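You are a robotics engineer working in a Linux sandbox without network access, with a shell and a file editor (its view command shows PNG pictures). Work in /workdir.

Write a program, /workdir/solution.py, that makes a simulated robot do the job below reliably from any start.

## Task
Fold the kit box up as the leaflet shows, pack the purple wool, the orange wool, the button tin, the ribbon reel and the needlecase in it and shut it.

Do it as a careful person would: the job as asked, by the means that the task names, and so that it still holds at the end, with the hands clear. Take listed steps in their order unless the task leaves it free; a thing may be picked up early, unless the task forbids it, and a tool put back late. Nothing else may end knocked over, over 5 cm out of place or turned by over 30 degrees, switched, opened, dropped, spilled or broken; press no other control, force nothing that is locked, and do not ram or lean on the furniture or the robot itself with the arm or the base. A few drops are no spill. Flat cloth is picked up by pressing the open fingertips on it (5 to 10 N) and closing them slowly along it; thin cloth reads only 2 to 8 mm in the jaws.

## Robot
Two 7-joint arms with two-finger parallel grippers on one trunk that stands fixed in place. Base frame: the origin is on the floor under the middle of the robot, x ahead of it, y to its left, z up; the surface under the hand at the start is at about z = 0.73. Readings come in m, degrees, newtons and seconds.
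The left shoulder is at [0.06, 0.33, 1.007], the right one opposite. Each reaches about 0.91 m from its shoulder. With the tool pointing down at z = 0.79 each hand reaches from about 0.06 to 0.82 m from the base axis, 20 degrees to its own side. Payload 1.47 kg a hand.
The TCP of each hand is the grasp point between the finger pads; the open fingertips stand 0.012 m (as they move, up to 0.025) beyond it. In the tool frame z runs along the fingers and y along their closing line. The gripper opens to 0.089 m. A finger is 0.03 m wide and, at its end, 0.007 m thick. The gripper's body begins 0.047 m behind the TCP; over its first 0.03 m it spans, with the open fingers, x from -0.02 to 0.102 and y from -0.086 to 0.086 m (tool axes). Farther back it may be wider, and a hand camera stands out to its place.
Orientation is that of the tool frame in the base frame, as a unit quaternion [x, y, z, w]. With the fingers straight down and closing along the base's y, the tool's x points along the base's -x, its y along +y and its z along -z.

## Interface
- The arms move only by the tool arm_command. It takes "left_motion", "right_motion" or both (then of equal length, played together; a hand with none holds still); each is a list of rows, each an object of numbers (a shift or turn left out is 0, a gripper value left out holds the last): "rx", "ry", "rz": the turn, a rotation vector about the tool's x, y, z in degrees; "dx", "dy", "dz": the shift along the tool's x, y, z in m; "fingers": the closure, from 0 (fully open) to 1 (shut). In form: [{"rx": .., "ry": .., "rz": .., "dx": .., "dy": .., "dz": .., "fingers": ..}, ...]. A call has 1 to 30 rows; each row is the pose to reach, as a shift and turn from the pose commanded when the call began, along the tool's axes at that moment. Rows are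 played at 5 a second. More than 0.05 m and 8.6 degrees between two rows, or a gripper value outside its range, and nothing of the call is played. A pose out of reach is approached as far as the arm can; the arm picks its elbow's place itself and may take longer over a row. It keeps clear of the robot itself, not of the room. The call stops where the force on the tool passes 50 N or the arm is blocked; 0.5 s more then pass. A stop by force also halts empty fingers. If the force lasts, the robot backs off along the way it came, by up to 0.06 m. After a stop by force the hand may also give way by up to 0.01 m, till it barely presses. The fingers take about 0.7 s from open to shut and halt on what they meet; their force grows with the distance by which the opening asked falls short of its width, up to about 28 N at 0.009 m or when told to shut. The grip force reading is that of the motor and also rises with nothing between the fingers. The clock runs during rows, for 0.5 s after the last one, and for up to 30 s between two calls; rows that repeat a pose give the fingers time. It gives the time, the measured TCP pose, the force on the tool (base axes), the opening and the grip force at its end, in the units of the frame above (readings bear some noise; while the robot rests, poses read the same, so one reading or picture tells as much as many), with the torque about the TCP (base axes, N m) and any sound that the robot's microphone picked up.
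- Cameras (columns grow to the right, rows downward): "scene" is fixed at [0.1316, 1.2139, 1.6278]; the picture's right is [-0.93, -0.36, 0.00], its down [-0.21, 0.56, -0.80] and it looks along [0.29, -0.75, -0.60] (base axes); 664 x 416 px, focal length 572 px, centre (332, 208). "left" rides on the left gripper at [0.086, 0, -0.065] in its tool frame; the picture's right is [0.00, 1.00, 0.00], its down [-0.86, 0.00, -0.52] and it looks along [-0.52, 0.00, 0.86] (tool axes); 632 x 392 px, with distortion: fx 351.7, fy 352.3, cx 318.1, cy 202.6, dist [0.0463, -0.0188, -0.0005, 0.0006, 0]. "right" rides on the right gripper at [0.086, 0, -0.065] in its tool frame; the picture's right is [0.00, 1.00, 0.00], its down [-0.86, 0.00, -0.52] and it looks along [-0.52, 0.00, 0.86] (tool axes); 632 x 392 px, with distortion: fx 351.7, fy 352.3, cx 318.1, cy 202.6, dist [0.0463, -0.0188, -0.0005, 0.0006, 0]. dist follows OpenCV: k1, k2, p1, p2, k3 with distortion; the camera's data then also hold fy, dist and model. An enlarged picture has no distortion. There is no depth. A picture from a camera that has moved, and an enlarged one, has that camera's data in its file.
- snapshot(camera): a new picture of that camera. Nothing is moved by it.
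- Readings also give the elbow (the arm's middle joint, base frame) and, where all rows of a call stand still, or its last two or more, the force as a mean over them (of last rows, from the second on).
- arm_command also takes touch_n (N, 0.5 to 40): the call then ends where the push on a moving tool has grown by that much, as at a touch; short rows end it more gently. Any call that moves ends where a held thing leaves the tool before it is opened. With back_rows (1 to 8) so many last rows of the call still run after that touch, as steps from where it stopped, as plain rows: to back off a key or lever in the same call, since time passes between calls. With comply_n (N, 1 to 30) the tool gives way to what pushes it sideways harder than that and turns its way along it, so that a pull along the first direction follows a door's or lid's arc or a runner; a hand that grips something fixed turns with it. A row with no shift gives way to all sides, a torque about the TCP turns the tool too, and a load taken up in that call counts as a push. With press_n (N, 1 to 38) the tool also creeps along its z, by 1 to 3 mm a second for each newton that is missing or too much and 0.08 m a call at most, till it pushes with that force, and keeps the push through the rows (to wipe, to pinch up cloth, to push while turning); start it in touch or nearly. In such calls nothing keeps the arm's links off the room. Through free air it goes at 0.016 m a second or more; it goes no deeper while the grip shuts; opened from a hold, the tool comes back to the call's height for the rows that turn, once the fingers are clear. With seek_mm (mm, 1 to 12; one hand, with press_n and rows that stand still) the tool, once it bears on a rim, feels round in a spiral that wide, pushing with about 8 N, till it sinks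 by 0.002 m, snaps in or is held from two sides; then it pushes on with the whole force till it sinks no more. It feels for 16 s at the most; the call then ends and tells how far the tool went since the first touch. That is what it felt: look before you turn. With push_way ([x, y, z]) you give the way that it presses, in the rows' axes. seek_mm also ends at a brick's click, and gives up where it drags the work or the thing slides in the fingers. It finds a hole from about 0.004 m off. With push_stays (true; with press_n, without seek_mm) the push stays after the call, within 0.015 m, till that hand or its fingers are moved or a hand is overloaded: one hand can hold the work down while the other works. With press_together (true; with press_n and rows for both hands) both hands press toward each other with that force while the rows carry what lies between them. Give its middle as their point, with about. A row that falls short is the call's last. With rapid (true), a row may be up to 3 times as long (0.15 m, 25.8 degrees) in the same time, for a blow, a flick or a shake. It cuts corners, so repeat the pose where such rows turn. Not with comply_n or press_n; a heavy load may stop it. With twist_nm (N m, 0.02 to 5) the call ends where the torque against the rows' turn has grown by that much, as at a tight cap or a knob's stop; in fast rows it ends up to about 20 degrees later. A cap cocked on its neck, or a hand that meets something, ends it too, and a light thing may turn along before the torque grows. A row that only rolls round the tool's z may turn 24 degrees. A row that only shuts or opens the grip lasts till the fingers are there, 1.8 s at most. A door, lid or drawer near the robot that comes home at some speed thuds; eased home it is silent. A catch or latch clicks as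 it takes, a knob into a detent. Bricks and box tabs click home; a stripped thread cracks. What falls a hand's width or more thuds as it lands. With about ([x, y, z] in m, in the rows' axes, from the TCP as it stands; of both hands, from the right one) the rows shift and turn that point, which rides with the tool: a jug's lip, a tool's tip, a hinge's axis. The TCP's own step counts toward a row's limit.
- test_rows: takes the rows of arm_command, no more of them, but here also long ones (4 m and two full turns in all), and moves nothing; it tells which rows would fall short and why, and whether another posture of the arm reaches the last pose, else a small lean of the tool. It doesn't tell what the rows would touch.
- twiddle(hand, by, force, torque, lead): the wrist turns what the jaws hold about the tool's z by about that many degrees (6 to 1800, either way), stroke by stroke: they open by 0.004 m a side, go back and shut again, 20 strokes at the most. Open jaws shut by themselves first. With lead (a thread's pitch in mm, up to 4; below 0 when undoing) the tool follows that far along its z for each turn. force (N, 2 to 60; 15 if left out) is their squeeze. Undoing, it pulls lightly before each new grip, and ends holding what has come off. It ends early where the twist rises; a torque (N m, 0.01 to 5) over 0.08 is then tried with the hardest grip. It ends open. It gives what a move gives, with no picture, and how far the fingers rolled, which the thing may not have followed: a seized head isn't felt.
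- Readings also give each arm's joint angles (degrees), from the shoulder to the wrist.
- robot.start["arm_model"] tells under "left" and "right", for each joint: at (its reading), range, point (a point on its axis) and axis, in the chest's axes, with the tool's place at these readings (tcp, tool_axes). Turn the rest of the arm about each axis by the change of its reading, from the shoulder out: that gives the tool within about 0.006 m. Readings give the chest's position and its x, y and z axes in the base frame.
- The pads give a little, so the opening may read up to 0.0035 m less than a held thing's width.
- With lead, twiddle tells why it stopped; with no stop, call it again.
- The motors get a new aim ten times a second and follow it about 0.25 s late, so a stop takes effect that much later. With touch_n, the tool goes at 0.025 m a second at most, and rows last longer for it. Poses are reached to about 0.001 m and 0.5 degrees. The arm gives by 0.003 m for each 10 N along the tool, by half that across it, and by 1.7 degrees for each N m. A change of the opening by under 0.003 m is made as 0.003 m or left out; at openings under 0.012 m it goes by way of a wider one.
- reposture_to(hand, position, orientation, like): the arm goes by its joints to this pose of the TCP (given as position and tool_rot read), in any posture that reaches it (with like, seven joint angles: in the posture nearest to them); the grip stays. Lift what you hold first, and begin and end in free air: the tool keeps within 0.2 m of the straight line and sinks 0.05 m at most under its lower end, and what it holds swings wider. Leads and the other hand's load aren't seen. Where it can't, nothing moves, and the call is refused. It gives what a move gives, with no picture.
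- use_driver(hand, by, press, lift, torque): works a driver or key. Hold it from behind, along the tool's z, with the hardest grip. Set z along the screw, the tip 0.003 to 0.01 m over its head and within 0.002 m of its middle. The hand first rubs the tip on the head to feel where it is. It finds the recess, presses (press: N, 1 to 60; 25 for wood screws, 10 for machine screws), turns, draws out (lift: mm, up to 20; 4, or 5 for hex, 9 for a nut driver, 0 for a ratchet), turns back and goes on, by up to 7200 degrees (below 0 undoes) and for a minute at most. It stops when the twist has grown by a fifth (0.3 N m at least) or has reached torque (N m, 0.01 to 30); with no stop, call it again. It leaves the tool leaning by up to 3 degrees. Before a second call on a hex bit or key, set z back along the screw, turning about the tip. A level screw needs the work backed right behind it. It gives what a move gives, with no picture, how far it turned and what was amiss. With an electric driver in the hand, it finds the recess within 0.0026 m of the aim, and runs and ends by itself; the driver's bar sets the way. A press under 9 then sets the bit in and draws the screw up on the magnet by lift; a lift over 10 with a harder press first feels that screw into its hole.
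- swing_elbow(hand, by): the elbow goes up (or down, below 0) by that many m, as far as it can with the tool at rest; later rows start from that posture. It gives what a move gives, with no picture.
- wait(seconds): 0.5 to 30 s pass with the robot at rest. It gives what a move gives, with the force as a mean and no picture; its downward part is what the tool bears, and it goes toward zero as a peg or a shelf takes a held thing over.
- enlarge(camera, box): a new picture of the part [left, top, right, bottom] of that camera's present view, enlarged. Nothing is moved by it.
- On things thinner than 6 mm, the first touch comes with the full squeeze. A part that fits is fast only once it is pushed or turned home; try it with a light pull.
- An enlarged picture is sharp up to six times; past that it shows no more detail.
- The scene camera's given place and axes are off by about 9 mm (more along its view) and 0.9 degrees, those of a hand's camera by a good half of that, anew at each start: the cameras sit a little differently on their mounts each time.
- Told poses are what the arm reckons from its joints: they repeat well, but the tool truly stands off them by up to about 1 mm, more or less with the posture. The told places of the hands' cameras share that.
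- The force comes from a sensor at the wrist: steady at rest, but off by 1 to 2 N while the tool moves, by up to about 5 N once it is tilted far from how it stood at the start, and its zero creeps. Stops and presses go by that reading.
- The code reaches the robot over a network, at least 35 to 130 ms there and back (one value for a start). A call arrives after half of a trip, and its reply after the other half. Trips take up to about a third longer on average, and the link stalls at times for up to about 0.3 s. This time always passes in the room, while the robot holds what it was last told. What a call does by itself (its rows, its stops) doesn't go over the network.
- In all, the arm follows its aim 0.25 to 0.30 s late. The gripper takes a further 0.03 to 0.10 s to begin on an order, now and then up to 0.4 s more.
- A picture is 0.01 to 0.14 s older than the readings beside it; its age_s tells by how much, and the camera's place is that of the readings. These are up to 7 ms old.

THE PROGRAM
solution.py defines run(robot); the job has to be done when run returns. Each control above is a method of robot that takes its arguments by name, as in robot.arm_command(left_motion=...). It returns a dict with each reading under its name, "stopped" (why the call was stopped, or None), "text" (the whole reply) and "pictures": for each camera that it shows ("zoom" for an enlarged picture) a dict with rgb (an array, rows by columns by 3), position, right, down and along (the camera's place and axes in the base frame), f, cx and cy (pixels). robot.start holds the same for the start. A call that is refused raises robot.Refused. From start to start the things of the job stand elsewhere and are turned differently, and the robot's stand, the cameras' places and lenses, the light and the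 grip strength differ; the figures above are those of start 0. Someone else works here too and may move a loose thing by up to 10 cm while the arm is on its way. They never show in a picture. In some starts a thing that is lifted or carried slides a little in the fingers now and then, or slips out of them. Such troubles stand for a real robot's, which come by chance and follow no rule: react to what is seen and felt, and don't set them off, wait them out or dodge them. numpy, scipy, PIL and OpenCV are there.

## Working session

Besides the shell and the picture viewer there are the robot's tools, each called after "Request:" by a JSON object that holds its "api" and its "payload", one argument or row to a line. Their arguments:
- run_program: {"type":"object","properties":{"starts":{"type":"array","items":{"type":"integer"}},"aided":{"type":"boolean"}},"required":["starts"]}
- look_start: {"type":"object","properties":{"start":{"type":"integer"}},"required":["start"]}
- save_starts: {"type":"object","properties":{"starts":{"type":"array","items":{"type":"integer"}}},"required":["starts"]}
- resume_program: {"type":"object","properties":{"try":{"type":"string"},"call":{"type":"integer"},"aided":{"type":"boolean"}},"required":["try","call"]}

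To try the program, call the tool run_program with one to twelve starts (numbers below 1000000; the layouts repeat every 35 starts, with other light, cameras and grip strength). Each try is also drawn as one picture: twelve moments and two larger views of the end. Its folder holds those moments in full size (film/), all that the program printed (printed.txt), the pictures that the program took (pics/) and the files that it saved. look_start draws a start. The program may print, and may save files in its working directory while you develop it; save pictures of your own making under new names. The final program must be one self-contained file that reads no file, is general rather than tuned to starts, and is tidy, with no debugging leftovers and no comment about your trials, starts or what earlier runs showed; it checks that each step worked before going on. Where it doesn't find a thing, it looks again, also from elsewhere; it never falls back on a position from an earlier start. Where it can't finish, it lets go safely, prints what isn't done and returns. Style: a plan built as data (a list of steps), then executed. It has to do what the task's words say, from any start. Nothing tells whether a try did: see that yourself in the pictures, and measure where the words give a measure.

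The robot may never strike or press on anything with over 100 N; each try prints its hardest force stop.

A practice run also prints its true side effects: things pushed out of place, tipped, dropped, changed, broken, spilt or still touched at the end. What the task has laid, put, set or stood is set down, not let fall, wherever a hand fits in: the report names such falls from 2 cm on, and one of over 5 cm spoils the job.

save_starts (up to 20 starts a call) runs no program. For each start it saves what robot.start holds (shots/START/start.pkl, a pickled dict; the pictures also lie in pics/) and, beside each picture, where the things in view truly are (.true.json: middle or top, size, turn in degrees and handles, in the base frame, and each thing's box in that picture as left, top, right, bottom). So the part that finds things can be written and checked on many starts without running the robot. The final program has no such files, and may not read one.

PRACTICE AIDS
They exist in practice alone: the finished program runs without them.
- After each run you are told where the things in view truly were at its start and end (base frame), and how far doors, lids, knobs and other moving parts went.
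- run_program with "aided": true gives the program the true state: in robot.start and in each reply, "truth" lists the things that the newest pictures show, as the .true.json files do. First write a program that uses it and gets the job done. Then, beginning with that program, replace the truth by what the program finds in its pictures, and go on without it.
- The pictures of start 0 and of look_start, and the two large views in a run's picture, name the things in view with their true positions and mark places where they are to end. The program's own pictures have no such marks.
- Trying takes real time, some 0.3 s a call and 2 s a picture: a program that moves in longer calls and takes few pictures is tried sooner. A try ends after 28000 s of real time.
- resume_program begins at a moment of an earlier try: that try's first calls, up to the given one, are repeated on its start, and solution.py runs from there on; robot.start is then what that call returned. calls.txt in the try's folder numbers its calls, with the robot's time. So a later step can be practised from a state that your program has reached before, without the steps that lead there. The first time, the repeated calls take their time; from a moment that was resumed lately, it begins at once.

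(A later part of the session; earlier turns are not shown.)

Request:
{"api": "run_program", "payload": {
  "starts": [42000,42598,43194,43790,44386,44982,45579,46175,46771,47367,47964,48560]
}}

```text
start 42000: the program ran to its end; ended at 956 s after 497 calls; force stops 0; side effects: none; picture: runs/139_start42000/film.png
truly, at the start (base frame, m): kit box middle [0.49, 0.285, 0.731], turned -51.0 degrees; purple wool middle [0.818, -0.112, 0.739], turned 170.0 degrees; kit box inside top [0.492, 0.286, 0.733], turned -51.0 degrees; orange wool middle [0.544, 0.045, 0.739], turned -166.0 degrees; button tin middle [0.778, 0.006, 0.739], turned -100.0 degrees; ribbon reel middle [0.631, 0.019, 0.738], turned 132.0 degrees; needlecase middle [0.426, 0.045, 0.738], turned -86.0 degrees; kit box front wall middle [0.411, 0.221, 0.731], turned to -0.0 degrees (shut 90.0, open 0.0); kit box left side middle [0.414, 0.379, 0.731], turned to 0.0 degrees (shut 90.0, open 0.0); kit box wall top middle [0.39, 0.204, 0.731], turned to -0.0 degrees (shut 90.0, open 0.0); kit box left front ear middle [0.335, 0.315, 0.731], turned to -0.0 degrees (shut 90.0, open 0.0); kit box inner wall middle [0.368, 0.187, 0.731], turned to -0.0 degrees (shut 90.0, open 0.0); kit box back wall middle [0.569, 0.348, 0.731], turned to -0.0 degrees (shut 90.0, open 0.0); kit box right side middle [0.566, 0.19, 0.731], turned to 0.0 degrees (shut 90.0, open 0.0); kit box left back ear middle [0.493, 0.442, 0.731], turned to 0.0 degrees (shut 90.0, open 0.0); kit box right front ear middle [0.486, 0.126, 0.731], turned to -0.0 degrees (shut 90.0, open 0.0)
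truly, at the end (base frame, m): kit box middle [0.475, 0.167, 0.731], turned -6.0 degrees; kit box inside top [0.476, 0.169, 0.733], turned -6.0 degrees; orange wool middle [0.481, 0.136, 0.742], turned 83.0 degrees; button tin middle [0.504, 0.204, 0.742], turned 139.0 degrees; ribbon reel middle [0.437, 0.209, 0.741], turned 3.0 degrees; kit box left back ear middle [0.414, 0.247, 0.756], turned to 89.4 degrees (shut 90.0, open 0.0); kit box back wall middle [0.483, 0.245, 0.756], turned to 87.4 degrees (shut 90.0, open 0.0); kit box left lid wing middle [0.384, 0.181, 0.762], turned to 89.6 degrees (shut 90.0, open 0.0); kit box lid middle [0.476, 0.174, 0.78], turned to 92.6 degrees (shut 90.0, open 0.0); kit box left side middle [0.379, 0.177, 0.756], turned to 89.9 degrees (shut 90.0, open 0.0); kit box right back ear middle [0.552, 0.233, 0.756], turned to 89.4 degrees (shut 90.0, open 0.0); kit box wall top middle [0.468, 0.094, 0.781], turned to 88.1 degrees (shut 90.0, open 0.0); kit box front wall middle [0.468, 0.091, 0.756], turned to 89.4 degrees (shut 90.0, open 0.0); kit box inner wall middle [0.468, 0.098, 0.757], turned to 91.0 degrees (shut 90.0, open 0.0); kit box left front ear middle [0.401, 0.101, 0.756], turned to 89.6 degrees (shut 90.0, open 0.0); kit box lid flap middle [0.469, 0.102, 0.76], turned to 87.0 degrees (shut 90.0, open 0.0)
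truly, parts that move: kit box front wall turns from 90 (shut) to 0 (open) degrees: -0 at the start, -0 to 90.6 on the way, 89.4 at the end; kit box left side turns from 90 (shut) to 0 (open) degrees: 0 at the start, 0 to 161.7 on the way, 89.9 at the end; kit box wall top turns from 90 (shut) to 0 (open) degrees: -0 at the start, -0.1 to 98.4 on the way, 88.1 at the end; kit box left front ear turns from 90 (shut) to 0 (open) degrees: -0 at the start, -78.9 to 153.4 on the way, 89.6 at the end; kit box inner wall turns from 90 (shut) to 0 (open) degrees: -0 at the start, -0 to 109.5 on the way, 91 at the end; kit box back wall turns from 90 (shut) to 0 (open) degrees: -0 at the start, -0.1 to 90.5 on the way, 87.4 at the end; kit box right side turns from 90 (shut) to 0 (open) degrees: 0 at the start, -0.1 to 161.4 on the way, 90 at the end; kit box left back ear turns from 90 (shut) to 0 (open) degrees: 0 at the start, -78.9 to 151.8 on the way, 89.4 at the end
The box is folded, packed and shut.

start 42598: the program ran to its end; ended at 919 s after 489 calls; force stops 0; side effects: none; picture: runs/139_start42598/film.png
truly, at the start (base frame, m): kit box middle [0.485, 0.256, 0.731], turned 55.0 degrees; purple wool middle [0.551, -0.111, 0.739], turned -124.0 degrees; kit box inside top [0.484, 0.257, 0.733], turned 55.0 degrees; orange wool middle [0.579, 0.026, 0.739], turned -35.0 degrees; button tin middle [0.413, 0.03, 0.739], turned 120.0 degrees; ribbon reel middle [0.762, -0.016, 0.738], turned -66.0 degrees; needlecase middle [0.491, 0.008, 0.738], turned -92.0 degrees; kit box back wall middle [0.402, 0.314, 0.731], turned to -0.0 degrees (shut 90.0, open 0.0); kit box left side middle [0.416, 0.157, 0.731], turned to 0.0 degrees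 (shut 90.0, open 0.0); kit box front wall middle [0.568, 0.198, 0.731], turned to -0.0 degrees (shut 90.0, open 0.0); kit box right side middle [0.555, 0.355, 0.731], turned to 0.0 degrees (shut 90.0, open 0.0); kit box left back ear middle [0.333, 0.215, 0.731], turned to 0.0 degrees (shut 90.0, open 0.0); kit box wall top middle [0.591, 0.182, 0.731], turned to -0.0 degrees (shut 90.0, open 0.0); kit box right back ear middle [0.472, 0.413, 0.731], turned to 0.0 degrees (shut 90.0, open 0.0); kit box left front ear middle [0.5, 0.098, 0.731], turned to -0.0 degrees (shut 90.0, open 0.0); kit box inner wall middle [0.613, 0.166, 0.731], turned to -0.0 degrees (shut 90.0, open 0.0)
truly, at the end (base frame, m): kit box middle [0.474, 0.171, 0.731], turned -2.0 degrees; purple wool middle [0.423, 0.146, 0.742], turned 88.0 degrees; kit box inside top [0.474, 0.172, 0.733], turned -2.0 degrees; orange wool middle [0.479, 0.142, 0.742], turned -91.0 degrees; kit box left back ear middle [0.407, 0.246, 0.756], turned to 89.4 degrees (shut 90.0, open 0.0); kit box back wall middle [0.476, 0.248, 0.756], turned to 87.4 degrees (shut 90.0, open 0.0); kit box left lid wing middle [0.382, 0.178, 0.762], turned to 89.3 degrees (shut 90.0, open 0.0); kit box lid middle [0.474, 0.178, 0.78], turned to 92.6 degrees (shut 90.0, open 0.0); kit box right back ear middle [0.545, 0.242, 0.756], turned to 89.4 degrees (shut 90.0, open 0.0); kit box left side middle [0.377, 0.174, 0.756], turned to 89.9 degrees (shut 90.0, open 0.0); kit box wall top middle [0.471, 0.097, 0.781], turned to 88.9 degrees (shut 90.0, open 0.0); kit box front wall middle [0.471, 0.094, 0.756], turned to 89.4 degrees (shut 90.0, open 0.0); kit box left front ear middle [0.404, 0.099, 0.756], turned to 89.6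 degrees (shut 90.0, open 0.0); kit box inner wall middle [0.471, 0.101, 0.757], turned to 90.3 degrees (shut 90.0, open 0.0); kit box lid flap middle [0.471, 0.105, 0.76], turned to 87.0 degrees (shut 90.0, open 0.0); kit box right lid wing middle [0.566, 0.172, 0.762], turned to 89.2 degrees (shut 90.0, open 0.0)
truly, parts that move: kit box back wall turns from 90 (shut) to 0 (open) degrees: -0 at the start, -0 to 90.5 on the way, 87.4 at the end; kit box left side turns from 90 (shut) to 0 (open) degrees: 0 at the start, 0 to 161.6 on the way, 89.9 at the end; kit box front wall turns from 90 (shut) to 0 (open) degrees: -0 at the start, -0 to 90.6 on the way, 89.4 at the end; kit box right side turns from 90 (shut) to 0 (open) degrees: 0 at the start, 0 to 161.5 on the way, 89.9 at the end; kit box left back ear turns from 90 (shut) to 0 (open) degrees: 0 at the start, -78.9 to 151.7 on the way, 89.4 at the end; kit box wall top turns from 90 (shut) to 0 (open) degrees: -0 at the start, -0.1 to 98.5 on the way, 88.9 at the end; kit box right back ear turns from 90 (shut) to 0 (open) degrees: 0 at the start, -78.9 to 152.2 on the way, 89.4 at the end; kit box left front ear turns from 90 (shut) to 0 (open) degrees: -0 at the start, -78.9 to 153.7 on the way, 89.6 at the end
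pack the button tin: the button tin is not in the grip
The box is folded, packed and shut.

start 43194: the program ran to its end; ended at 825 s after 440 calls; force stops 0; side effects: none; picture: runs/139_start43194/film.png
truly, at the start (base frame, m): kit box middle [0.577, 0.223, 0.731], turned 38.0 degrees; purple wool middle [0.558, -0.035, 0.739], turned -91.0 degrees; kit box inside top [0.576, 0.225, 0.733], turned 38.0 degrees; orange wool middle [0.488, -0.12, 0.739], turned -26.0 degrees; button tin middle [0.88, -0.087, 0.739], turned 133.0 degrees; ribbon reel middle [0.68, -0.058, 0.738], turned 2.0 degrees; needlecase middle [0.735, -0.203, 0.738], turned -22.0 degrees; kit box left side middle [0.482, 0.148, 0.731], turned to 0.0 degrees (shut 90.0, open 0.0); kit box left back ear middle [0.42, 0.228, 0.731], turned to 0.0 degrees (shut 90.0, open 0.0); kit box left front ear middle [0.545, 0.068, 0.731], turned to -0.0 degrees (shut 90.0, open 0.0); kit box back wall middle [0.514, 0.303, 0.731], turned to -0.0 degrees (shut 90.0, open 0.0); kit box left lid wing middle [0.366, 0.313, 0.731], turned to 0.0 degrees (shut 90.0, open 0.0); kit box front wall middle [0.639, 0.143, 0.731], turned to -0.0 degrees (shut 90.0, open 0.0); kit box wall top middle [0.657, 0.122, 0.731], turned to -0.0 degrees (shut 90.0, open 0.0); kit box lid middle [0.455, 0.378, 0.731], turned to 0.0 degrees (shut 90.0, open 0.0); kit box inner wall middle [0.674, 0.1, 0.731], turned to -0.0 degrees (shut 90.0, open 0.0)
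truly, at the end (base frame, m): kit box middle [0.465, 0.163, 0.731], turned -2.0 degrees; purple wool middle [0.418, 0.136, 0.742], turned -91.0 degrees; kit box inside top [0.465, 0.164, 0.733], turned -2.0 degrees; orange wool middle [0.475, 0.134, 0.742], turned -92.0 degrees; button tin middle [0.492, 0.202, 0.742], turned 40.0 degrees; kit box left back ear middle [0.398, 0.238, 0.756], turned to 89.4 degrees (shut 90.0, open 0.0); kit box back wall middle [0.467, 0.24, 0.756], turned to 87.4 degrees (shut 90.0, open 0.0); kit box lid middle [0.465, 0.17, 0.78], turned to 92.6 degrees (shut 90.0, open 0.0); kit box right back ear middle [0.536, 0.234, 0.756], turned to 89.4 degrees (shut 90.0, open 0.0); kit box left lid wing middle [0.373, 0.169, 0.762], turned to 89.5 degrees (shut 90.0, open 0.0); kit box left side middle [0.369, 0.165, 0.756], turned to 89.9 degrees (shut 90.0, open 0.0); kit box wall top middle [0.463, 0.089, 0.781], turned to 89.6 degrees (shut 90.0, open 0.0); kit box front wall middle [0.463, 0.086, 0.756], turned to 89.4 degrees (shut 90.0, open 0.0); kit box left front ear middle [0.396, 0.091, 0.756], turned to 89.6 degrees (shut 90.0, open 0.0); kit box inner wall middle [0.463, 0.093, 0.756], turned to 89.6 degrees (shut 90.0, open 0.0); kit box lid flap middle [0.463, 0.097, 0.76], turned to 87.0 degrees (shut 90.0, open 0.0)
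truly, parts that move: kit box left side turns from 90 (shut) to 0 (open) degrees: 0 at the start, 0 to 161.7 on the way, 89.9 at the end; kit box left back ear turns from 90 (shut) to 0 (open) degrees: 0 at the start, -78.9 to 150.2 on the way, 89.4 at the end; kit box left front ear turns from 90 (shut) to 0 (open) degrees: -0 at the start, -78.8 to 151.9 on the way, 89.6 at the end; kit box back wall turns from 90 (shut) to 0 (open) degrees: -0 at the start, -0 to 90.5 on the way, 87.4 at the end; kit box left lid wing turns from 90 (shut) to 0 (open) degrees: 0 at the start, 0 to 172 on the way, 89.5 at the end; kit box front wall turns from 90 (shut) to 0 (open) degrees: -0 at the start, -0 to 90.6 on the way, 89.4 at the end; kit box wall top turns from 90 (shut) to 0 (open) degrees: -0 at the start, -0.3 to 98.4 on the way, 89.6 at the end; kit box lid turns from 90 (shut) to 0 (open) degrees: 0 at the start, -2 to 92.6 on the way, 92.6 at the end
The box is folded, packed and shut.

start 43790: the program ran to its end; ended at 899 s after 462 calls; force stops 0; side effects: none; picture: runs/139_start43790/film.png
truly, at the start (base frame, m): kit box middle [0.647, 0.176, 0.731], turned 84.0 degrees; purple wool middle [0.592, -0.057, 0.739], turned -30.0 degrees; kit box inside top [0.646, 0.176, 0.733], turned 84.0 degrees; orange wool middle [0.469, -0.071, 0.739], turned 73.0 degrees; button tin middle [0.693, -0.101, 0.739], turned 118.0 degrees; ribbon reel middle [0.814, -0.19, 0.738], turned 137.0 degrees; needlecase middle [0.701, -0.182, 0.738], turned -144.0 degrees; kit box lid middle [0.451, 0.196, 0.731], turned to 0.0 degrees (shut 90.0, open 0.0); kit box lid flap middle [0.36, 0.205, 0.731], turned to 0.0 degrees (shut 90.0,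 open 0.0); kit box left lid wing middle [0.437, 0.086, 0.731], turned to 0.0 degrees (shut 90.0, open 0.0); kit box right lid wing middle [0.459, 0.306, 0.731], turned to 0.0 degrees (shut 90.0, open 0.0); kit box back wall middle [0.547, 0.186, 0.731], turned to -0.0 degrees (shut 90.0, open 0.0); kit box left back ear middle [0.535, 0.066, 0.731], turned to 0.0 degrees (shut 90.0, open 0.0); kit box right back ear middle [0.559, 0.306, 0.731], turned to 0.0 degrees (shut 90.0, open 0.0); kit box left side middle [0.635, 0.055, 0.731], turned to 0.0 degrees (shut 90.0, open 0.0); kit box right side middle [0.66, 0.297, 0.731], turned to 0.0 degrees (shut 90.0, open 0.0)
truly, at the end (base frame, m): kit box middle [0.472, 0.159, 0.731], turned -4.0 degrees; purple wool middle [0.419, 0.135, 0.742], turned -94.0 degrees; kit box inside top [0.472, 0.16, 0.733], turned -4.0 degrees; orange wool middle [0.477, 0.131, 0.742], turned -94.0 degrees; button tin middle [0.5, 0.196, 0.742], turned 3.0 degrees; kit box left back ear middle [0.408, 0.237, 0.756], turned to 89.4 degrees (shut 90.0, open 0.0); kit box back wall middle [0.477, 0.236, 0.756], turned to 87.4 degrees (shut 90.0, open 0.0); kit box left lid wing middle [0.38, 0.17, 0.761], turned to 89.6 degrees (shut 90.0, open 0.0); kit box lid middle [0.472, 0.166, 0.78], turned to 93.2 degrees (shut 90.0, open 0.0); kit box left side middle [0.375, 0.166, 0.756], turned to 89.9 degrees (shut 90.0, open 0.0); kit box right back ear middle [0.546, 0.227, 0.756], turned to 89.4 degrees (shut 90.0, open 0.0); kit box wall top middle [0.466, 0.085, 0.781], turned to 88.3 degrees (shut 90.0, open 0.0); kit box front wall middle [0.466, 0.082, 0.756], turned to 89.4 degrees (shut 90.0, open 0.0); kit box left front ear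 middle [0.399, 0.091, 0.756], turned to 89.6 degrees (shut 90.0, open 0.0); kit box inner wall middle [0.466, 0.089, 0.757], turned to 90.8 degrees (shut 90.0, open 0.0); kit box lid flap middle [0.467, 0.094, 0.759], turned to 86.5 degrees (shut 90.0, open 0.0)
truly, parts that move: kit box lid turns from 90 (shut) to 0 (open) degrees: 0 at the start, -2.3 to 93.2 on the way, 93.2 at the end; kit box lid flap turns from 90 (shut) to 0 (open) degrees: 0 at the start, -0.7 to 114.8 on the way, 86.5 at the end; kit box left lid wing turns from 90 (shut) to 0 (open) degrees: 0 at the start, 0 to 172 on the way, 89.6 at the end; kit box right lid wing turns from 90 (shut) to 0 (open) degrees: 0 at the start, 0 to 172 on the way, 89.5 at the end; kit box back wall turns from 90 (shut) to 0 (open) degrees: -0 at the start, -0.1 to 90.5 on the way, 87.4 at the end; kit box left back ear turns from 90 (shut) to 0 (open) degrees: 0 at the start, -78.9 to 152.1 on the way, 89.4 at the end; kit box right back ear turns from 90 (shut) to 0 (open) degrees: 0 at the start, -78.9 to 151 on the way, 89.4 at the end; kit box left side turns from 90 (shut) to 0 (open) degrees: 0 at the start, -0.1 to 161.7 on the way, 89.9 at the end
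The box is folded, packed and shut.

start 44386: the program ran to its end; ended at 861 s after 453 calls; force stops 0; side effects: none; picture: runs/139_start44386/film.png
truly, at the start (base frame, m): kit box middle [0.567, 0.165, 0.731], turned 125.0 degrees; purple wool middle [0.823, -0.2, 0.739], turned -36.0 degrees; kit box inside top [0.566, 0.164, 0.733], turned 125.0 degrees; orange wool middle [0.566, -0.246, 0.739], turned 44.0 degrees; button tin middle [0.562, -0.085, 0.739], turned -52.0 degrees; ribbon reel middle [0.705, -0.165, 0.738], turned 30.0 degrees; needlecase middle [0.717, -0.055, 0.738], turned -47.0 degrees; kit box back wall middle [0.485, 0.106, 0.731], turned to -0.0 degrees (shut 90.0, open 0.0); kit box right back ear middle [0.415, 0.205, 0.731], turned to 0.0 degrees (shut 90.0, open 0.0); kit box lid middle [0.406, 0.051, 0.731], turned to 0.0 degrees (shut 90.0, open 0.0); kit box right lid wing middle [0.34, 0.139, 0.731], turned to 0.0 degrees (shut 90.0, open 0.0); kit box right side middle [0.497, 0.264, 0.731], turned to 0.0 degrees (shut 90.0, open 0.0); kit box left back ear middle [0.555, 0.008, 0.731], turned to 0.0 degrees (shut 90.0, open 0.0); kit box lid flap middle [0.332, -0.002, 0.731], turned to 0.0 degrees (shut 90.0, open 0.0); kit box left lid wing middle [0.468, -0.041, 0.731], turned to 0.0 degrees (shut 90.0, open 0.0); kit box left side middle [0.637, 0.066, 0.731], turned to 0.0 degrees (shut 90.0, open 0.0)
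truly, at the end (base frame, m): kit box middle [0.475, 0.164, 0.731], turned -4.0 degrees; kit box inside top [0.475, 0.166, 0.733], turned -4.0 degrees; button tin middle [0.503, 0.201, 0.742], turned -171.0 degrees; kit box left back ear middle [0.411, 0.242, 0.756], turned to 89.4 degrees (shut 90.0, open 0.0); kit box back wall middle [0.48, 0.241, 0.756], turned to 87.4 degrees (shut 90.0, open 0.0); kit box left lid wing middle [0.383, 0.174, 0.761], turned to 89.4 degrees (shut 90.0, open 0.0); kit box lid middle [0.475, 0.171, 0.78], turned to 93.0 degrees (shut 90.0, open 0.0); kit box left side middle [0.378, 0.17, 0.756], turned to 89.4 degrees (shut 90.0, open 0.0); kit box right back ear middle [0.549, 0.233, 0.756], turned to 89.4 degrees (shut 90.0, open 0.0); kit box wall top middle [0.47, 0.091, 0.781], turned to 88.2 degrees (shut 90.0, open 0.0); kit box front wall middle [0.47, 0.087, 0.756], turned to 89.4 degrees (shut 90.0, open 0.0); kit box left front ear middle [0.403, 0.095, 0.756], turned to 89.6 degrees (shut 90.0, open 0.0); kit box inner wall middle [0.47, 0.094, 0.757], turned to 91.0 degrees (shut 90.0, open 0.0); kit box lid flap middle [0.47, 0.099, 0.759], turned to 86.6 degrees (shut 90.0, open 0.0); kit box right front ear middle [0.537, 0.086, 0.756], turned to 89.6 degrees (shut 90.0, open 0.0); kit box right lid wing middle [0.567, 0.162, 0.761], turned to 89.3 degrees (shut 90.0, open 0.0)
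truly, parts that move: kit box back wall turns from 90 (shut) to 0 (open) degrees: -0 at the start, -0.1 to 90.5 on the way, 87.4 at the end; kit box right back ear turns from 90 (shut) to 0 (open) degrees: 0 at the start, -78.9 to 152.5 on the way, 89.4 at the end; kit box lid turns from 90 (shut) to 0 (open) degrees: 0 at the start, -2.5 to 93 on the way, 93 at the end; kit box right lid wing turns from 90 (shut) to 0 (open) degrees: 0 at the start, 0 to 172 on the way, 89.3 at the end; kit box right side turns from 90 (shut) to 0 (open) degrees: 0 at the start, -0.1 to 161.4 on the way, 90.1 at the end; kit box left back ear turns from 90 (shut) to 0 (open) degrees: 0 at the start, -78.8 to 148.3 on the way, 89.4 at the end; kit box lid flap turns from 90 (shut) to 0 (open) degrees: 0 at the start, -1 to 114.1 on the way, 86.6 at the end; kit box left lid wing turns from 90 (shut) to 0 (open) degrees: 0 at the start, 0 to 172 on the way, 89.4 at the end
The box is folded, packed and shut.

start 44982: the program ran to its end; ended at 884 s after 459 calls; force stops 0; side effects: none; picture: runs/139_start44982/film.png
truly, at the start (base frame, m): kit box middle [0.593, 0.212, 0.731], turned 26.0 degrees; purple wool middle [0.711, -0.198, 0.739], turned -137.0 degrees; kit box inside top [0.592, 0.213, 0.733], turned 26.0 degrees; orange wool middle [0.541, -0.157, 0.739], turned 48.0 degrees; button tin middle [0.804, -0.066, 0.739], turned 90.0 degrees; ribbon reel middle [0.672, -0.05, 0.738], turned 90.0 degrees; needlecase middle [0.798, 0.013, 0.738], turned 150.0 degrees; kit box left back ear middle [0.44, 0.25, 0.731], turned to 0.0 degrees (shut 90.0, open 0.0); kit box left side middle [0.483, 0.159, 0.731], turned to 0.0 degrees (shut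 90.0, open 0.0); kit box back wall middle [0.549, 0.303, 0.731], turned to -0.0 degrees (shut 90.0, open 0.0); kit box left lid wing middle [0.406, 0.345, 0.731], turned to 0.0 degrees (shut 90.0, open 0.0); kit box lid middle [0.507, 0.39, 0.731], turned to 0.0 degrees (shut 90.0, open 0.0); kit box left front ear middle [0.528, 0.067, 0.731], turned to -0.0 degrees (shut 90.0, open 0.0); kit box front wall middle [0.636, 0.12, 0.731], turned to -0.0 degrees (shut 90.0, open 0.0); kit box wall top middle [0.648, 0.095, 0.731], turned to -0.0 degrees (shut 90.0, open 0.0); kit box right back ear middle [0.658, 0.355, 0.731], turned to 0.0 degrees (shut 90.0, open 0.0)
truly, at the end (base frame, m): kit box middle [0.474, 0.166, 0.731], turned -4.0 degrees; kit box inside top [0.474, 0.168, 0.733], turned -4.0 degrees; button tin middle [0.501, 0.202, 0.742], turned -23.0 degrees; ribbon reel middle [0.436, 0.206, 0.741], turned -29.0 degrees; needlecase middle [0.527, 0.14, 0.741], turned 86.0 degrees; kit box left back ear middle [0.41, 0.244, 0.756], turned to 89.4 degrees (shut 90.0, open 0.0); kit box back wall middle [0.479, 0.243, 0.756], turned to 87.5 degrees (shut 90.0, open 0.0); kit box left lid wing middle [0.382, 0.177, 0.76], turned to 89.6 degrees (shut 90.0, open 0.0); kit box lid middle [0.474, 0.173, 0.779], turned to 93.9 degrees (shut 90.0, open 0.0); kit box left side middle [0.378, 0.173, 0.756], turned to 89.9 degrees (shut 90.0, open 0.0); kit box right back ear middle [0.548, 0.234, 0.756], turned to 89.4 degrees (shut 90.0, open 0.0); kit box wall top middle [0.468, 0.093, 0.781], turned to 87.9 degrees (shut 90.0, open 0.0); kit box front wall middle [0.468, 0.089, 0.756], turned to 89.4 degrees (shut 90.0, open 0.0); kit box left front ear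 middle [0.401, 0.098, 0.756], turned to 89.6 degrees (shut 90.0, open 0.0); kit box inner wall middle [0.469, 0.097, 0.757], turned to 91.2 degrees (shut 90.0, open 0.0); kit box lid flap middle [0.469, 0.101, 0.757], turned to 85.8 degrees (shut 90.0, open 0.0)
truly, parts that move: kit box left back ear turns from 90 (shut) to 0 (open) degrees: 0 at the start, -78.8 to 151 on the way, 89.4 at the end; kit box left side turns from 90 (shut) to 0 (open) degrees: 0 at the start, 0 to 161.8 on the way, 89.9 at the end; kit box back wall turns from 90 (shut) to 0 (open) degrees: -0 at the start, -0 to 90.5 on the way, 87.5 at the end; kit box left lid wing turns from 90 (shut) to 0 (open) degrees: 0 at the start, 0 to 172 on the way, 89.6 at the end; kit box lid turns from 90 (shut) to 0 (open) degrees: 0 at the start, -2.5 to 93.9 on the way, 93.9 at the end; kit box left front ear turns from 90 (shut) to 0 (open) degrees: -0 at the start, -78.9 to 152.5 on the way, 89.6 at the end; kit box front wall turns from 90 (shut) to 0 (open) degrees: -0 at the start, -0 to 90.6 on the way, 89.4 at the end; kit box wall top turns from 90 (shut) to 0 (open) degrees: -0 at the start, -0 to 98.7 on the way, 87.9 at the end
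The box is folded, packed and shut.

start 45579: the program ran to its end; ended at 843 s after 449 calls; force stops 0; side effects: none; picture: runs/139_start45579/film.png
truly, at the start (base frame, m): kit box middle [0.513, 0.261, 0.731], turned 50.0 degrees; purple wool middle [0.438, 0.002, 0.739], turned -33.0 degrees; kit box inside top [0.512, 0.262, 0.733], turned 50.0 degrees; orange wool middle [0.813, -0.089, 0.739], turned 34.0 degrees; button tin middle [0.432, -0.08, 0.739], turned 150.0 degrees; ribbon reel middle [0.651, -0.065, 0.738], turned -56.0 degrees; needlecase middle [0.543, -0.135, 0.738], turned 138.0 degrees; kit box back wall middle [0.436, 0.326, 0.731], turned to -0.0 degrees (shut 90.0, open 0.0); kit box left side middle [0.435, 0.168, 0.731], turned to 0.0 degrees (shut 90.0, open 0.0); kit box left back ear middle [0.358, 0.234, 0.731], turned to 0.0 degrees (shut 90.0, open 0.0); kit box front wall middle [0.59, 0.195, 0.731], turned to -0.0 degrees (shut 90.0, open 0.0); kit box right side middle [0.591, 0.353, 0.731], turned to 0.0 degrees (shut 90.0, open 0.0); kit box right back ear middle [0.514, 0.418, 0.731], turned to 0.0 degrees (shut 90.0, open 0.0); kit box lid middle [0.363, 0.389, 0.731], turned to 0.0 degrees (shut 90.0, open 0.0); kit box wall top middle [0.611, 0.177, 0.731], turned to -0.0 degrees (shut 90.0, open 0.0); kit box left front ear middle [0.513, 0.102, 0.731], turned to -0.0 degrees (shut 90.0, open 0.0)
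truly, at the end (base frame, m): kit box middle [0.474, 0.163, 0.731], turned -2.0 degrees; purple wool middle [0.423, 0.137, 0.742], turned -93.0 degrees; kit box inside top [0.474, 0.164, 0.733], turned -2.0 degrees; ribbon reel middle [0.433, 0.201, 0.741], turned -173.0 degrees; needlecase middle [0.527, 0.14, 0.741], turned 87.0 degrees; kit box left back ear middle [0.408, 0.239, 0.756], turned to 89.4 degrees (shut 90.0, open 0.0); kit box back wall middle [0.477, 0.24, 0.756], turned to 87.5 degrees (shut 90.0, open 0.0); kit box left lid wing middle [0.382, 0.171, 0.76], turned to 89.4 degrees (shut 90.0, open 0.0); kit box lid middle [0.474, 0.17, 0.779], turned to 93.5 degrees (shut 90.0, open 0.0); kit box right back ear middle [0.546, 0.233, 0.756], turned to 89.4 degrees (shut 90.0, open 0.0); kit box left side middle [0.378, 0.167, 0.756], turned to 90.3 degrees (shut 90.0, open 0.0); kit box wall top middle [0.471, 0.089, 0.781], turned to 87.9 degrees (shut 90.0, open 0.0); kit box front wall middle [0.471, 0.086, 0.756], turned to 89.4 degrees (shut 90.0, open 0.0); kit box left front ear middle [0.404, 0.092, 0.756], turned to 89.6 degrees (shut 90.0, open 0.0); kit box inner wall middle [0.471, 0.093, 0.757], turned to 91.2 degrees (shut 90.0, open 0.0); kit box lid flap middle [0.471, 0.098, 0.758], turned to 86.2 degrees (shut 90.0, open 0.0)
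truly, parts that move: kit box back wall turns from 90 (shut) to 0 (open) degrees: -0 at the start, -0.1 to 90.5 on the way, 87.5 at the end; kit box left side turns from 90 (shut) to 0 (open) degrees: 0 at the start, 0 to 161.6 on the way, 90.3 at the end; kit box left back ear turns from 90 (shut) to 0 (open) degrees: 0 at the start, -78.9 to 151.2 on the way, 89.4 at the end; kit box front wall turns from 90 (shut) to 0 (open) degrees: -0 at the start, -0 to 90.6 on the way, 89.4 at the end; kit box right side turns from 90 (shut) to 0 (open) degrees: 0 at the start, 0 to 161.3 on the way, 89.9 at the end; kit box right back ear turns from 90 (shut) to 0 (open) degrees: 0 at the start, -78.8 to 152.7 on the way, 89.4 at the end; kit box lid turns from 90 (shut) to 0 (open) degrees: 0 at the start, -2.5 to 93.5 on the way, 93.5 at the end; kit box wall top turns from 90 (shut) to 0 (open) degrees: -0 at the start, -0 to 98.7 on the way, 87.9 at the end
The box is folded, packed and shut.

start 46175: the program ran to its end; ended at 896 s after 482 calls; force stops 0; side effects: none; picture: runs/139_start46175/film.png
truly, at the start (base frame, m): kit box middle [0.537, 0.155, 0.731], turned 118.0 degrees; purple wool middle [0.639, -0.044, 0.739], turned 102.0 degrees; kit box inside top [0.536, 0.154, 0.733], turned 118.0 degrees; orange wool middle [0.731, -0.183, 0.739], turned -156.0 degrees; button tin middle [0.517, -0.191, 0.739], turned -148.0 degrees; ribbon reel middle [0.718, -0.042, 0.738], turned -95.0 degrees; needlecase middle [0.874, -0.13, 0.738], turned 12.0 degrees; kit box right side middle [0.48, 0.262, 0.731], turned to 0.0 degrees (shut 90.0, open 0.0); kit box right back ear middle [0.391, 0.214, 0.731], turned to 0.0 degrees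 (shut 90.0, open 0.0); kit box left lid wing middle [0.413, -0.037, 0.731], turned to 0.0 degrees (shut 90.0, open 0.0); kit box right front ear middle [0.57, 0.31, 0.731], turned to -0.0 degrees (shut 90.0, open 0.0); kit box back wall middle [0.448, 0.107, 0.731], turned to -0.0 degrees (shut 90.0, open 0.0); kit box front wall middle [0.626, 0.203, 0.731], turned to -0.0 degrees (shut 90.0, open 0.0); kit box left back ear middle [0.505, 0.001, 0.731], turned to 0.0 degrees (shut 90.0, open 0.0); kit box wall top middle [0.651, 0.216, 0.731], turned to -0.0 degrees (shut 90.0, open 0.0); kit box right lid wing middle [0.308, 0.158, 0.731], turned to 0.0 degrees (shut 90.0, open 0.0)
truly, at the end (base frame, m): kit box middle [0.47, 0.164, 0.731], turned -4.0 degrees; purple wool middle [0.42, 0.14, 0.742], turned 86.0 degrees; kit box inside top [0.47, 0.165, 0.733], turned -4.0 degrees; needlecase middle [0.527, 0.141, 0.741], turned -94.0 degrees; kit box left back ear middle [0.406, 0.242, 0.756], turned to 89.4 degrees (shut 90.0, open 0.0); kit box back wall middle [0.476, 0.241, 0.756], turned to 87.5 degrees (shut 90.0, open 0.0); kit box left lid wing middle [0.379, 0.174, 0.76], turned to 89.4 degrees (shut 90.0, open 0.0); kit box lid middle [0.471, 0.171, 0.779], turned to 93.5 degrees (shut 90.0, open 0.0); kit box right back ear middle [0.544, 0.232, 0.756], turned to 89.4 degrees (shut 90.0, open 0.0); kit box left side middle [0.374, 0.17, 0.756], turned to 89.6 degrees (shut 90.0, open 0.0); kit box wall top middle [0.465, 0.09, 0.781], turned to 88.7 degrees (shut 90.0, open 0.0); kit box front wall middle [0.465, 0.087, 0.756], turned to 89.4 degrees (shut 90.0, open 0.0); kit box left front ear middle [0.398, 0.095, 0.756], turned to 89.6 degrees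 (shut 90.0, open 0.0); kit box inner wall middle [0.466, 0.094, 0.757], turned to 90.5 degrees (shut 90.0, open 0.0); kit box lid flap middle [0.466, 0.099, 0.758], turned to 86.2 degrees (shut 90.0, open 0.0); kit box right front ear middle [0.533, 0.086, 0.756], turned to 89.6 degrees (shut 90.0, open 0.0)
truly, parts that move: kit box right side turns from 90 (shut) to 0 (open) degrees: 0 at the start, -0.1 to 161.3 on the way, 89.9 at the end; kit box right back ear turns from 90 (shut) to 0 (open) degrees: 0 at the start, -78.9 to 150.5 on the way, 89.4 at the end; kit box left lid wing turns from 90 (shut) to 0 (open) degrees: 0 at the start, 0 to 172 on the way, 89.4 at the end; kit box right front ear turns from 90 (shut) to 0 (open) degrees: -0 at the start, -78.9 to 154.3 on the way, 89.6 at the end; kit box back wall turns from 90 (shut) to 0 (open) degrees: -0 at the start, -0 to 90.5 on the way, 87.5 at the end; kit box front wall turns from 90 (shut) to 0 (open) degrees: -0 at the start, -0 to 90.6 on the way, 89.4 at the end; kit box left back ear turns from 90 (shut) to 0 (open) degrees: 0 at the start, -78.9 to 149 on the way, 89.4 at the end; kit box wall top turns from 90 (shut) to 0 (open) degrees: -0 at the start, -0.2 to 97.5 on the way, 88.7 at the end
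make room for folding: the fingers cannot get down to the table
The box is folded, packed and shut.

start 46771: the program ran to its end; ended at 937 s after 512 calls; force stops 0; side effects: none; picture: runs/139_start46771/film.png
truly, at the start (base frame, m): kit box middle [0.6, 0.235, 0.731], turned 82.0 degrees; purple wool middle [0.628, -0.18, 0.739], turned 108.0 degrees; kit box inside top [0.598, 0.235, 0.733], turned 82.0 degrees; orange wool middle [0.758, -0.015, 0.739], turned -151.0 degrees; button tin middle [0.618, -0.071, 0.739], turned 140.0 degrees; ribbon reel middle [0.754, -0.154, 0.738], turned -156.0 degrees; needlecase middle [0.458, -0.048, 0.738], turned 34.0 degrees; kit box right back ear middle [0.516, 0.368, 0.731], turned to 0.0 degrees (shut 90.0, open 0.0); kit box right side middle [0.616, 0.355, 0.731], turned to 0.0 degrees (shut 90.0, open 0.0); kit box back wall middle [0.499, 0.248, 0.731], turned to -0.0 degrees (shut 90.0, open 0.0); kit box right lid wing middle [0.416, 0.371, 0.731], turned to 0.0 degrees (shut 90.0, open 0.0); kit box lid middle [0.404, 0.261, 0.731], turned to 0.0 degrees (shut 90.0, open 0.0); kit box right front ear middle [0.717, 0.341, 0.731], turned to -0.0 degrees (shut 90.0, open 0.0); kit box front wall middle [0.7, 0.221, 0.731], turned to -0.0 degrees (shut 90.0, open 0.0); kit box wall top middle [0.728, 0.217, 0.731], turned to -0.0 degrees (shut 90.0, open 0.0); kit box left back ear middle [0.483, 0.128, 0.731], turned to 0.0 degrees (shut 90.0, open 0.0)
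truly, at the end (base frame, m): kit box middle [0.463, 0.16, 0.731], turned -1.0 degrees; kit box inside top [0.463, 0.161, 0.733], turned -1.0 degrees; orange wool middle [0.471, 0.135, 0.742], turned 90.0 degrees; button tin middle [0.489, 0.2, 0.742], turned 24.0 degrees; kit box left back ear middle [0.395, 0.234, 0.756], turned to 89.4 degrees (shut 90.0, open 0.0); kit box back wall middle [0.464, 0.237, 0.756], turned to 87.4 degrees (shut 90.0, open 0.0); kit box right back ear middle [0.533, 0.232, 0.756], turned to 89.4 degrees (shut 90.0, open 0.0); kit box lid middle [0.463, 0.167, 0.78], turned to 92.7 degrees (shut 90.0, open 0.0); kit box left lid wing middle [0.371, 0.165, 0.762], turned to 89.8 degrees (shut 90.0, open 0.0); kit box left side middle [0.366, 0.161, 0.756], turned to 90.2 degrees (shut 90.0, open 0.0); kit box wall top middle [0.462, 0.086, 0.781], turned to 89.7 degrees (shut 90.0, open 0.0); kit box front wall middle [0.462, 0.083, 0.756], turned to 89.4 degrees (shut 90.0, open 0.0); kit box left front ear middle [0.395, 0.087, 0.756], turned to 89.6 degrees (shut 90.0, open 0.0); kit box inner wall middle [0.462, 0.09, 0.756], turned to 89.5 degrees (shut 90.0, open 0.0); kit box lid flap middle [0.462, 0.094, 0.76], turned to 86.9 degrees (shut 90.0, open 0.0); kit box right front ear middle [0.529, 0.085, 0.756], turned to 89.6 degrees (shut 90.0, open 0.0)
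truly, parts that move: kit box right back ear turns from 90 (shut) to 0 (open) degrees: 0 at the start, -78.8 to 148 on the way, 89.4 at the end; kit box right side turns from 90 (shut) to 0 (open) degrees: 0 at the start, 0 to 161.5 on the way, 89.3 at the end; kit box back wall turns from 90 (shut) to 0 (open) degrees: -0 at the start, -0 to 90.5 on the way, 87.4 at the end; kit box right lid wing turns from 90 (shut) to 0 (open) degrees: 0 at the start, 0 to 172 on the way, 89.6 at the end; kit box lid turns from 90 (shut) to 0 (open) degrees: 0 at the start, -2.7 to 92.7 on the way, 92.7 at the end; kit box right front ear turns from 90 (shut) to 0 (open) degrees: -0 at the start, -78.9 to 152.1 on the way, 89.6 at the end; kit box front wall turns from 90 (shut) to 0 (open) degrees: -0 at the start, -0 to 90.6 on the way, 89.4 at the end; kit box wall top turns from 90 (shut) to 0 (open) degrees: -0 at the start, -0.1 to 98.5 on the way, 89.7 at the end
fold the left wing: the crease stands at -3 degrees
The box is folded, packed and shut.

start 47367: the program ran to its end; ended at 848 s after 454 calls; force stops 0; side effects: none; picture: runs/139_start47367/film.png
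truly, at the start (base frame, m): kit box middle [0.512, 0.186, 0.731], turned -18.0 degrees; purple wool middle [0.44, -0.111, 0.739], turned 158.0 degrees; kit box inside top [0.512, 0.188, 0.733], turned -18.0 degrees; orange wool middle [0.705, 0.017, 0.739], turned -129.0 degrees; button tin middle [0.851, -0.05, 0.739], turned -49.0 degrees; ribbon reel middle [0.74, -0.098, 0.738], turned -21.0 degrees; needlecase middle [0.667, -0.195, 0.738], turned -68.0 degrees; kit box left front ear middle [0.365, 0.126, 0.731], turned to -0.0 degrees (shut 90.0, open 0.0); kit box front wall middle [0.481, 0.09, 0.731], turned to -0.0 degrees (shut 90.0, open 0.0); kit box left side middle [0.396, 0.224, 0.731], turned to 0.0 degrees (shut 90.0, open 0.0); kit box wall top middle [0.472, 0.063, 0.731], turned to -0.0 degrees (shut 90.0, open 0.0); kit box inner wall middle [0.464, 0.037, 0.731], turned to -0.0 degrees (shut 90.0, open 0.0); kit box left back ear middle [0.428, 0.319, 0.731], turned to 0.0 degrees (shut 90.0, open 0.0); kit box back wall middle [0.543, 0.283, 0.731], turned to -0.0 degrees (shut 90.0, open 0.0); kit box right front ear middle [0.595, 0.052, 0.731], turned to -0.0 degrees (shut 90.0, open 0.0); kit box right side middle [0.627, 0.149, 0.731], turned to 0.0 degrees (shut 90.0, open 0.0)
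truly, at the end (base frame, m): kit box middle [0.477, 0.175, 0.731], turned -5.0 degrees; kit box inside top [0.477, 0.177, 0.733], turned -5.0 degrees; button tin middle [0.504, 0.212, 0.742], turned -162.0 degrees; kit box left back ear middle [0.415, 0.254, 0.756], turned to 89.4 degrees (shut 90.0, open 0.0); kit box back wall middle [0.484, 0.252, 0.756], turned to 87.4 degrees (shut 90.0, open 0.0); kit box left lid wing middle [0.385, 0.187, 0.762], turned to 89.6 degrees (shut 90.0, open 0.0); kit box lid middle [0.477, 0.182, 0.781], turned to 92.4 degrees (shut 90.0, open 0.0); kit box left side middle [0.38, 0.184, 0.756], turned to 90.0 degrees (shut 90.0, open 0.0); kit box right back ear middle [0.552, 0.242, 0.756], turned to 89.4 degrees (shut 90.0, open 0.0); kit box wall top middle [0.47, 0.102, 0.781], turned to 89.7 degrees (shut 90.0, open 0.0); kit box front wall middle [0.469, 0.098, 0.756], turned to 89.4 degrees (shut 90.0, open 0.0); kit box left front ear middle [0.403, 0.108, 0.756], turned to 89.6 degrees (shut 90.0, open 0.0); kit box right lid wing middle [0.568, 0.17, 0.762], turned to 90.2 degrees (shut 90.0, open 0.0); kit box inner wall middle [0.47, 0.105, 0.756], turned to 89.5 degrees (shut 90.0, open 0.0); kit box lid flap middle [0.471, 0.11, 0.761], turned to 87.2 degrees (shut 90.0, open 0.0); kit box right front ear middle [0.537, 0.096, 0.756], turned to 89.6 degrees (shut 90.0, open 0.0)
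truly, parts that move: kit box left front ear turns from 90 (shut) to 0 (open) degrees: -0 at the start, -78.9 to 152.7 on the way, 89.6 at the end; kit box front wall turns from 90 (shut) to 0 (open) degrees: -0 at the start, -0 to 90.6 on the way, 89.4 at the end; kit box left side turns from 90 (shut) to 0 (open) degrees: 0 at the start, 0 to 161.7 on the way, 90 at the end; kit box wall top turns from 90 (shut) to 0 (open) degrees: -0 at the start, -0.1 to 98.4 on the way, 89.7 at the end; kit box inner wall turns from 90 (shut) to 0 (open) degrees: -0 at the start, -0 to 109.2 on the way, 89.5 at the end; kit box left back ear turns from 90 (shut) to 0 (open) degrees: 0 at the start, -78.9 to 151.7 on the way, 89.4 at the end; kit box back wall turns from 90 (shut) to 0 (open) degrees: -0 at the start, -0 to 90.5 on the way, 87.4 at the end; kit box right front ear turns from 90 (shut) to 0 (open) degrees: -0 at the start, -78.8 to 151.4 on the way, 89.6 at the end
The box is folded, packed and shut.

start 47964: the program ran to its end; ended at 915 s after 472 calls; force stops 0; side effects: none; picture: runs/139_start47964/film.png
truly, at the start (base frame, m): kit box middle [0.566, 0.161, 0.731], turned -26.0 degrees; purple wool middle [0.462, -0.076, 0.739], turned 3.0 degrees; kit box inside top [0.566, 0.162, 0.733], turned -26.0 degrees; orange wool middle [0.616, -0.23, 0.739], turned 149.0 degrees; button tin middle [0.543, -0.128, 0.739], turned 64.0 degrees; ribbon reel middle [0.752, -0.09, 0.738], turned 126.0 degrees; needlecase middle [0.836, -0.148, 0.738], turned -101.0 degrees; kit box left front ear middle [0.412, 0.123, 0.731], turned to -0.0 degrees (shut 90.0, open 0.0); kit box left side middle [0.457, 0.215, 0.731], turned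 to 0.0 degrees (shut 90.0, open 0.0); kit box front wall middle [0.52, 0.07, 0.731], turned to -0.0 degrees (shut 90.0, open 0.0); kit box wall top middle [0.508, 0.045, 0.731], turned to -0.0 degrees (shut 90.0, open 0.0); kit box inner wall middle [0.496, 0.021, 0.731], turned to -0.0 degrees (shut 90.0, open 0.0); kit box left back ear middle [0.502, 0.305, 0.731], turned to 0.0 degrees (shut 90.0, open 0.0); kit box back wall middle [0.611, 0.251, 0.731], turned to -0.0 degrees (shut 90.0, open 0.0); kit box right front ear middle [0.628, 0.015, 0.731], turned to -0.0 degrees (shut 90.0, open 0.0); kit box right side middle [0.674, 0.107, 0.731], turned to 0.0 degrees (shut 90.0, open 0.0)
truly, at the end (base frame, m): kit box middle [0.476, 0.166, 0.731], turned -7.0 degrees; kit box inside top [0.476, 0.167, 0.733], turned -7.0 degrees; needlecase middle [0.53, 0.141, 0.741], turned 83.0 degrees; kit box left back ear middle [0.416, 0.247, 0.756], turned to 89.4 degrees (shut 90.0, open 0.0); kit box back wall middle [0.485, 0.243, 0.756], turned to 87.5 degrees (shut 90.0, open 0.0); kit box left lid wing middle [0.385, 0.181, 0.761], turned to 89.8 degrees (shut 90.0, open 0.0); kit box left side middle [0.38, 0.177, 0.756], turned to 89.9 degrees (shut 90.0, open 0.0); kit box lid middle [0.477, 0.173, 0.779], turned to 93.4 degrees (shut 90.0, open 0.0); kit box right back ear middle [0.553, 0.231, 0.756], turned to 89.4 degrees (shut 90.0, open 0.0); kit box wall top middle [0.467, 0.093, 0.781], turned to 88.2 degrees (shut 90.0, open 0.0); kit box front wall middle [0.467, 0.089, 0.756], turned to 89.4 degrees (shut 90.0, open 0.0); kit box inner wall middle [0.468, 0.096, 0.757], turned to 90.9 degrees (shut 90.0, open 0.0); kit box left front ear middle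 [0.401, 0.101, 0.756], turned to 89.6 degrees (shut 90.0, open 0.0); kit box lid flap middle [0.468, 0.101, 0.758], turned to 86.3 degrees (shut 90.0, open 0.0); kit box right front ear middle [0.534, 0.085, 0.756], turned to 89.6 degrees (shut 90.0, open 0.0); kit box right lid wing middle [0.568, 0.159, 0.761], turned to 89.4 degrees (shut 90.0, open 0.0)
truly, parts that move: kit box left front ear turns from 90 (shut) to 0 (open) degrees: -0 at the start, -78.9 to 153.3 on the way, 89.6 at the end; kit box left side turns from 90 (shut) to 0 (open) degrees: 0 at the start, -0.1 to 161.6 on the way, 89.9 at the end; kit box front wall turns from 90 (shut) to 0 (open) degrees: -0 at the start, -0 to 90.6 on the way, 89.4 at the end; kit box wall top turns from 90 (shut) to 0 (open) degrees: -0 at the start, -0.1 to 98.5 on the way, 88.2 at the end; kit box inner wall turns from 90 (shut) to 0 (open) degrees: -0 at the start, -0 to 109.5 on the way, 90.9 at the end; kit box left back ear turns from 90 (shut) to 0 (open) degrees: 0 at the start, -78.8 to 150.3 on the way, 89.4 at the end; kit box back wall turns from 90 (shut) to 0 (open) degrees: -0 at the start, -0.1 to 90.5 on the way, 87.5 at the end; kit box right front ear turns from 90 (shut) to 0 (open) degrees: -0 at the start, -78.9 to 151.9 on the way, 89.6 at the end
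The box is folded, packed and shut.

start 48560: the program ran to its end; ended at 729 s after 419 calls; force stops 0; side effects: none; picture: runs/139_start48560/film.png
truly, at the start (base frame, m): kit box middle [0.485, 0.183, 0.731], turned -42.0 degrees; purple wool middle [0.599, -0.045, 0.739], turned 83.0 degrees; kit box inside top [0.486, 0.184, 0.733], turned -42.0 degrees; orange wool middle [0.69, -0.113, 0.739], turned -137.0 degrees; button tin middle [0.539, -0.178, 0.739], turned 55.0 degrees; ribbon reel middle [0.796, -0.06, 0.738], turned -48.0 degrees; needlecase middle [0.433, -0.138, 0.738], turned 44.0 degrees; kit box front wall middle [0.416, 0.108, 0.731], turned to -0.0 degrees (shut 90.0, open 0.0); kit box wall top middle [0.397, 0.088, 0.731], turned to -0.0 degrees (shut 90.0, open 0.0); kit box left side middle [0.395, 0.265, 0.731], turned to 0.0 degrees (shut 90.0, open 0.0); kit box left front ear middle [0.326, 0.189, 0.731], turned to -0.0 degrees (shut 90.0, open 0.0); kit box inner wall middle [0.379, 0.067, 0.731], turned to -0.0 degrees (shut 90.0, open 0.0); kit box back wall middle [0.553, 0.257, 0.731], turned to -0.0 degrees (shut 90.0, open 0.0); kit box right side middle [0.574, 0.101, 0.731], turned to 0.0 degrees (shut 90.0, open 0.0); kit box right front ear middle [0.505, 0.026, 0.731], turned to -0.0 degrees (shut 90.0, open 0.0); kit box left back ear middle [0.464, 0.339, 0.731], turned to 0.0 degrees (shut 90.0, open 0.0)
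truly, at the end (base frame, m): kit box middle [0.455, 0.168, 0.731], turned -5.0 degrees; purple wool middle [0.609, -0.124, 0.739], turned 75.0 degrees; kit box inside top [0.455, 0.17, 0.733], turned -5.0 degrees; orange wool middle [0.69, -0.113, 0.739], turned -137.0 degrees; button tin middle [0.539, -0.178, 0.739], turned 55.0 degrees; ribbon reel middle [0.796, -0.06, 0.738], turned -48.0 degrees; needlecase middle [0.433, -0.138, 0.738], turned 44.0 degrees; kit box inner wall middle [0.447, 0.084, 0.784], turned to 77.9 degrees (shut 90.0, open 0.0); kit box wall top middle [0.446, 0.062, 0.774], turned to 32.7 degrees (shut 90.0, open 0.0); kit box front wall middle [0.447, 0.077, 0.751], turned to 51.7 degrees (shut 90.0, open 0.0); kit box right front ear middle [0.515, 0.089, 0.756], turned to 88.0 degrees (shut 90.0, open 0.0); kit box left front ear middle [0.382, 0.1, 0.756], turned to 88.1 degrees (shut 90.0, open 0.0); kit box right side middle [0.551, 0.16, 0.756], turned to 90.9 degrees (shut 90.0, open 0.0); kit box left side middle [0.359, 0.177, 0.756], turned to 90.9 degrees (shut 90.0, open 0.0); kit box back wall middle [0.464, 0.269, 0.732], turned to 0.0 degrees (shut 90.0, open 0.0); kit box right back ear middle [0.577, 0.252, 0.756], turned to -42.5 degrees (shut 90.0, open 0.0)
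truly, parts that move: kit box front wall turns from 90 (shut) to 0 (open) degrees: -0 at the start, -0 to 90.6 on the way, 51.7 at the end; kit box wall top turns from 90 (shut) to 0 (open) degrees: -0 at the start, -0.1 to 58.6 on the way, 32.7 at the end; kit box left side turns from 90 (shut) to 0 (open) degrees: 0 at the start, 0 to 161.6 on the way, 90.9 at the end; kit box left front ear turns from 90 (shut) to 0 (open) degrees: -0 at the start, -78.9 to 152.3 on the way, 88.1 at the end; kit box inner wall turns from 90 (shut) to 0 (open) degrees: -0 at the start, -0 to 133.6 on the way, 77.9 at the end; kit box back wall turns from 90 (shut) to 0 (open) degrees: -0 at the start, -0 to 0.6 on the way, 0 at the end; kit box right side turns from 90 (shut) to 0 (open) degrees: 0 at the start, 0 to 161.5 on the way, 90.9 at the end; kit box right front ear turns from 90 (shut) to 0 (open) degrees: -0 at the start, -78.9 to 153 on the way, 88 at the end
roll the front wall over and lock it: the tabs have not clicked home
roll the front wall over and lock it: the tabs have not clicked home
roll the front wall over and lock it: the tabs have not clicked home
roll the front wall over and lock it: the tabs have not clicked home
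roll the front wall over and lock it: the tabs have not clicked home
roll the front wall over and lock it: the tabs have not clicked home
roll the front wall over and lock it: the tabs have not clicked home
Not done: roll the front wall over and lock it; turn in the right back ear; turn in the left back ear; raise the back wall; lay the lid back; fold the right wing; fold the left wing; fold the flap; stand the lid up again; pack the purple wool; pack the orange wool; pack the button tin; pack the ribbon reel; pack the needlecase; see that all is packed; shut the lid; take the hands clear
```

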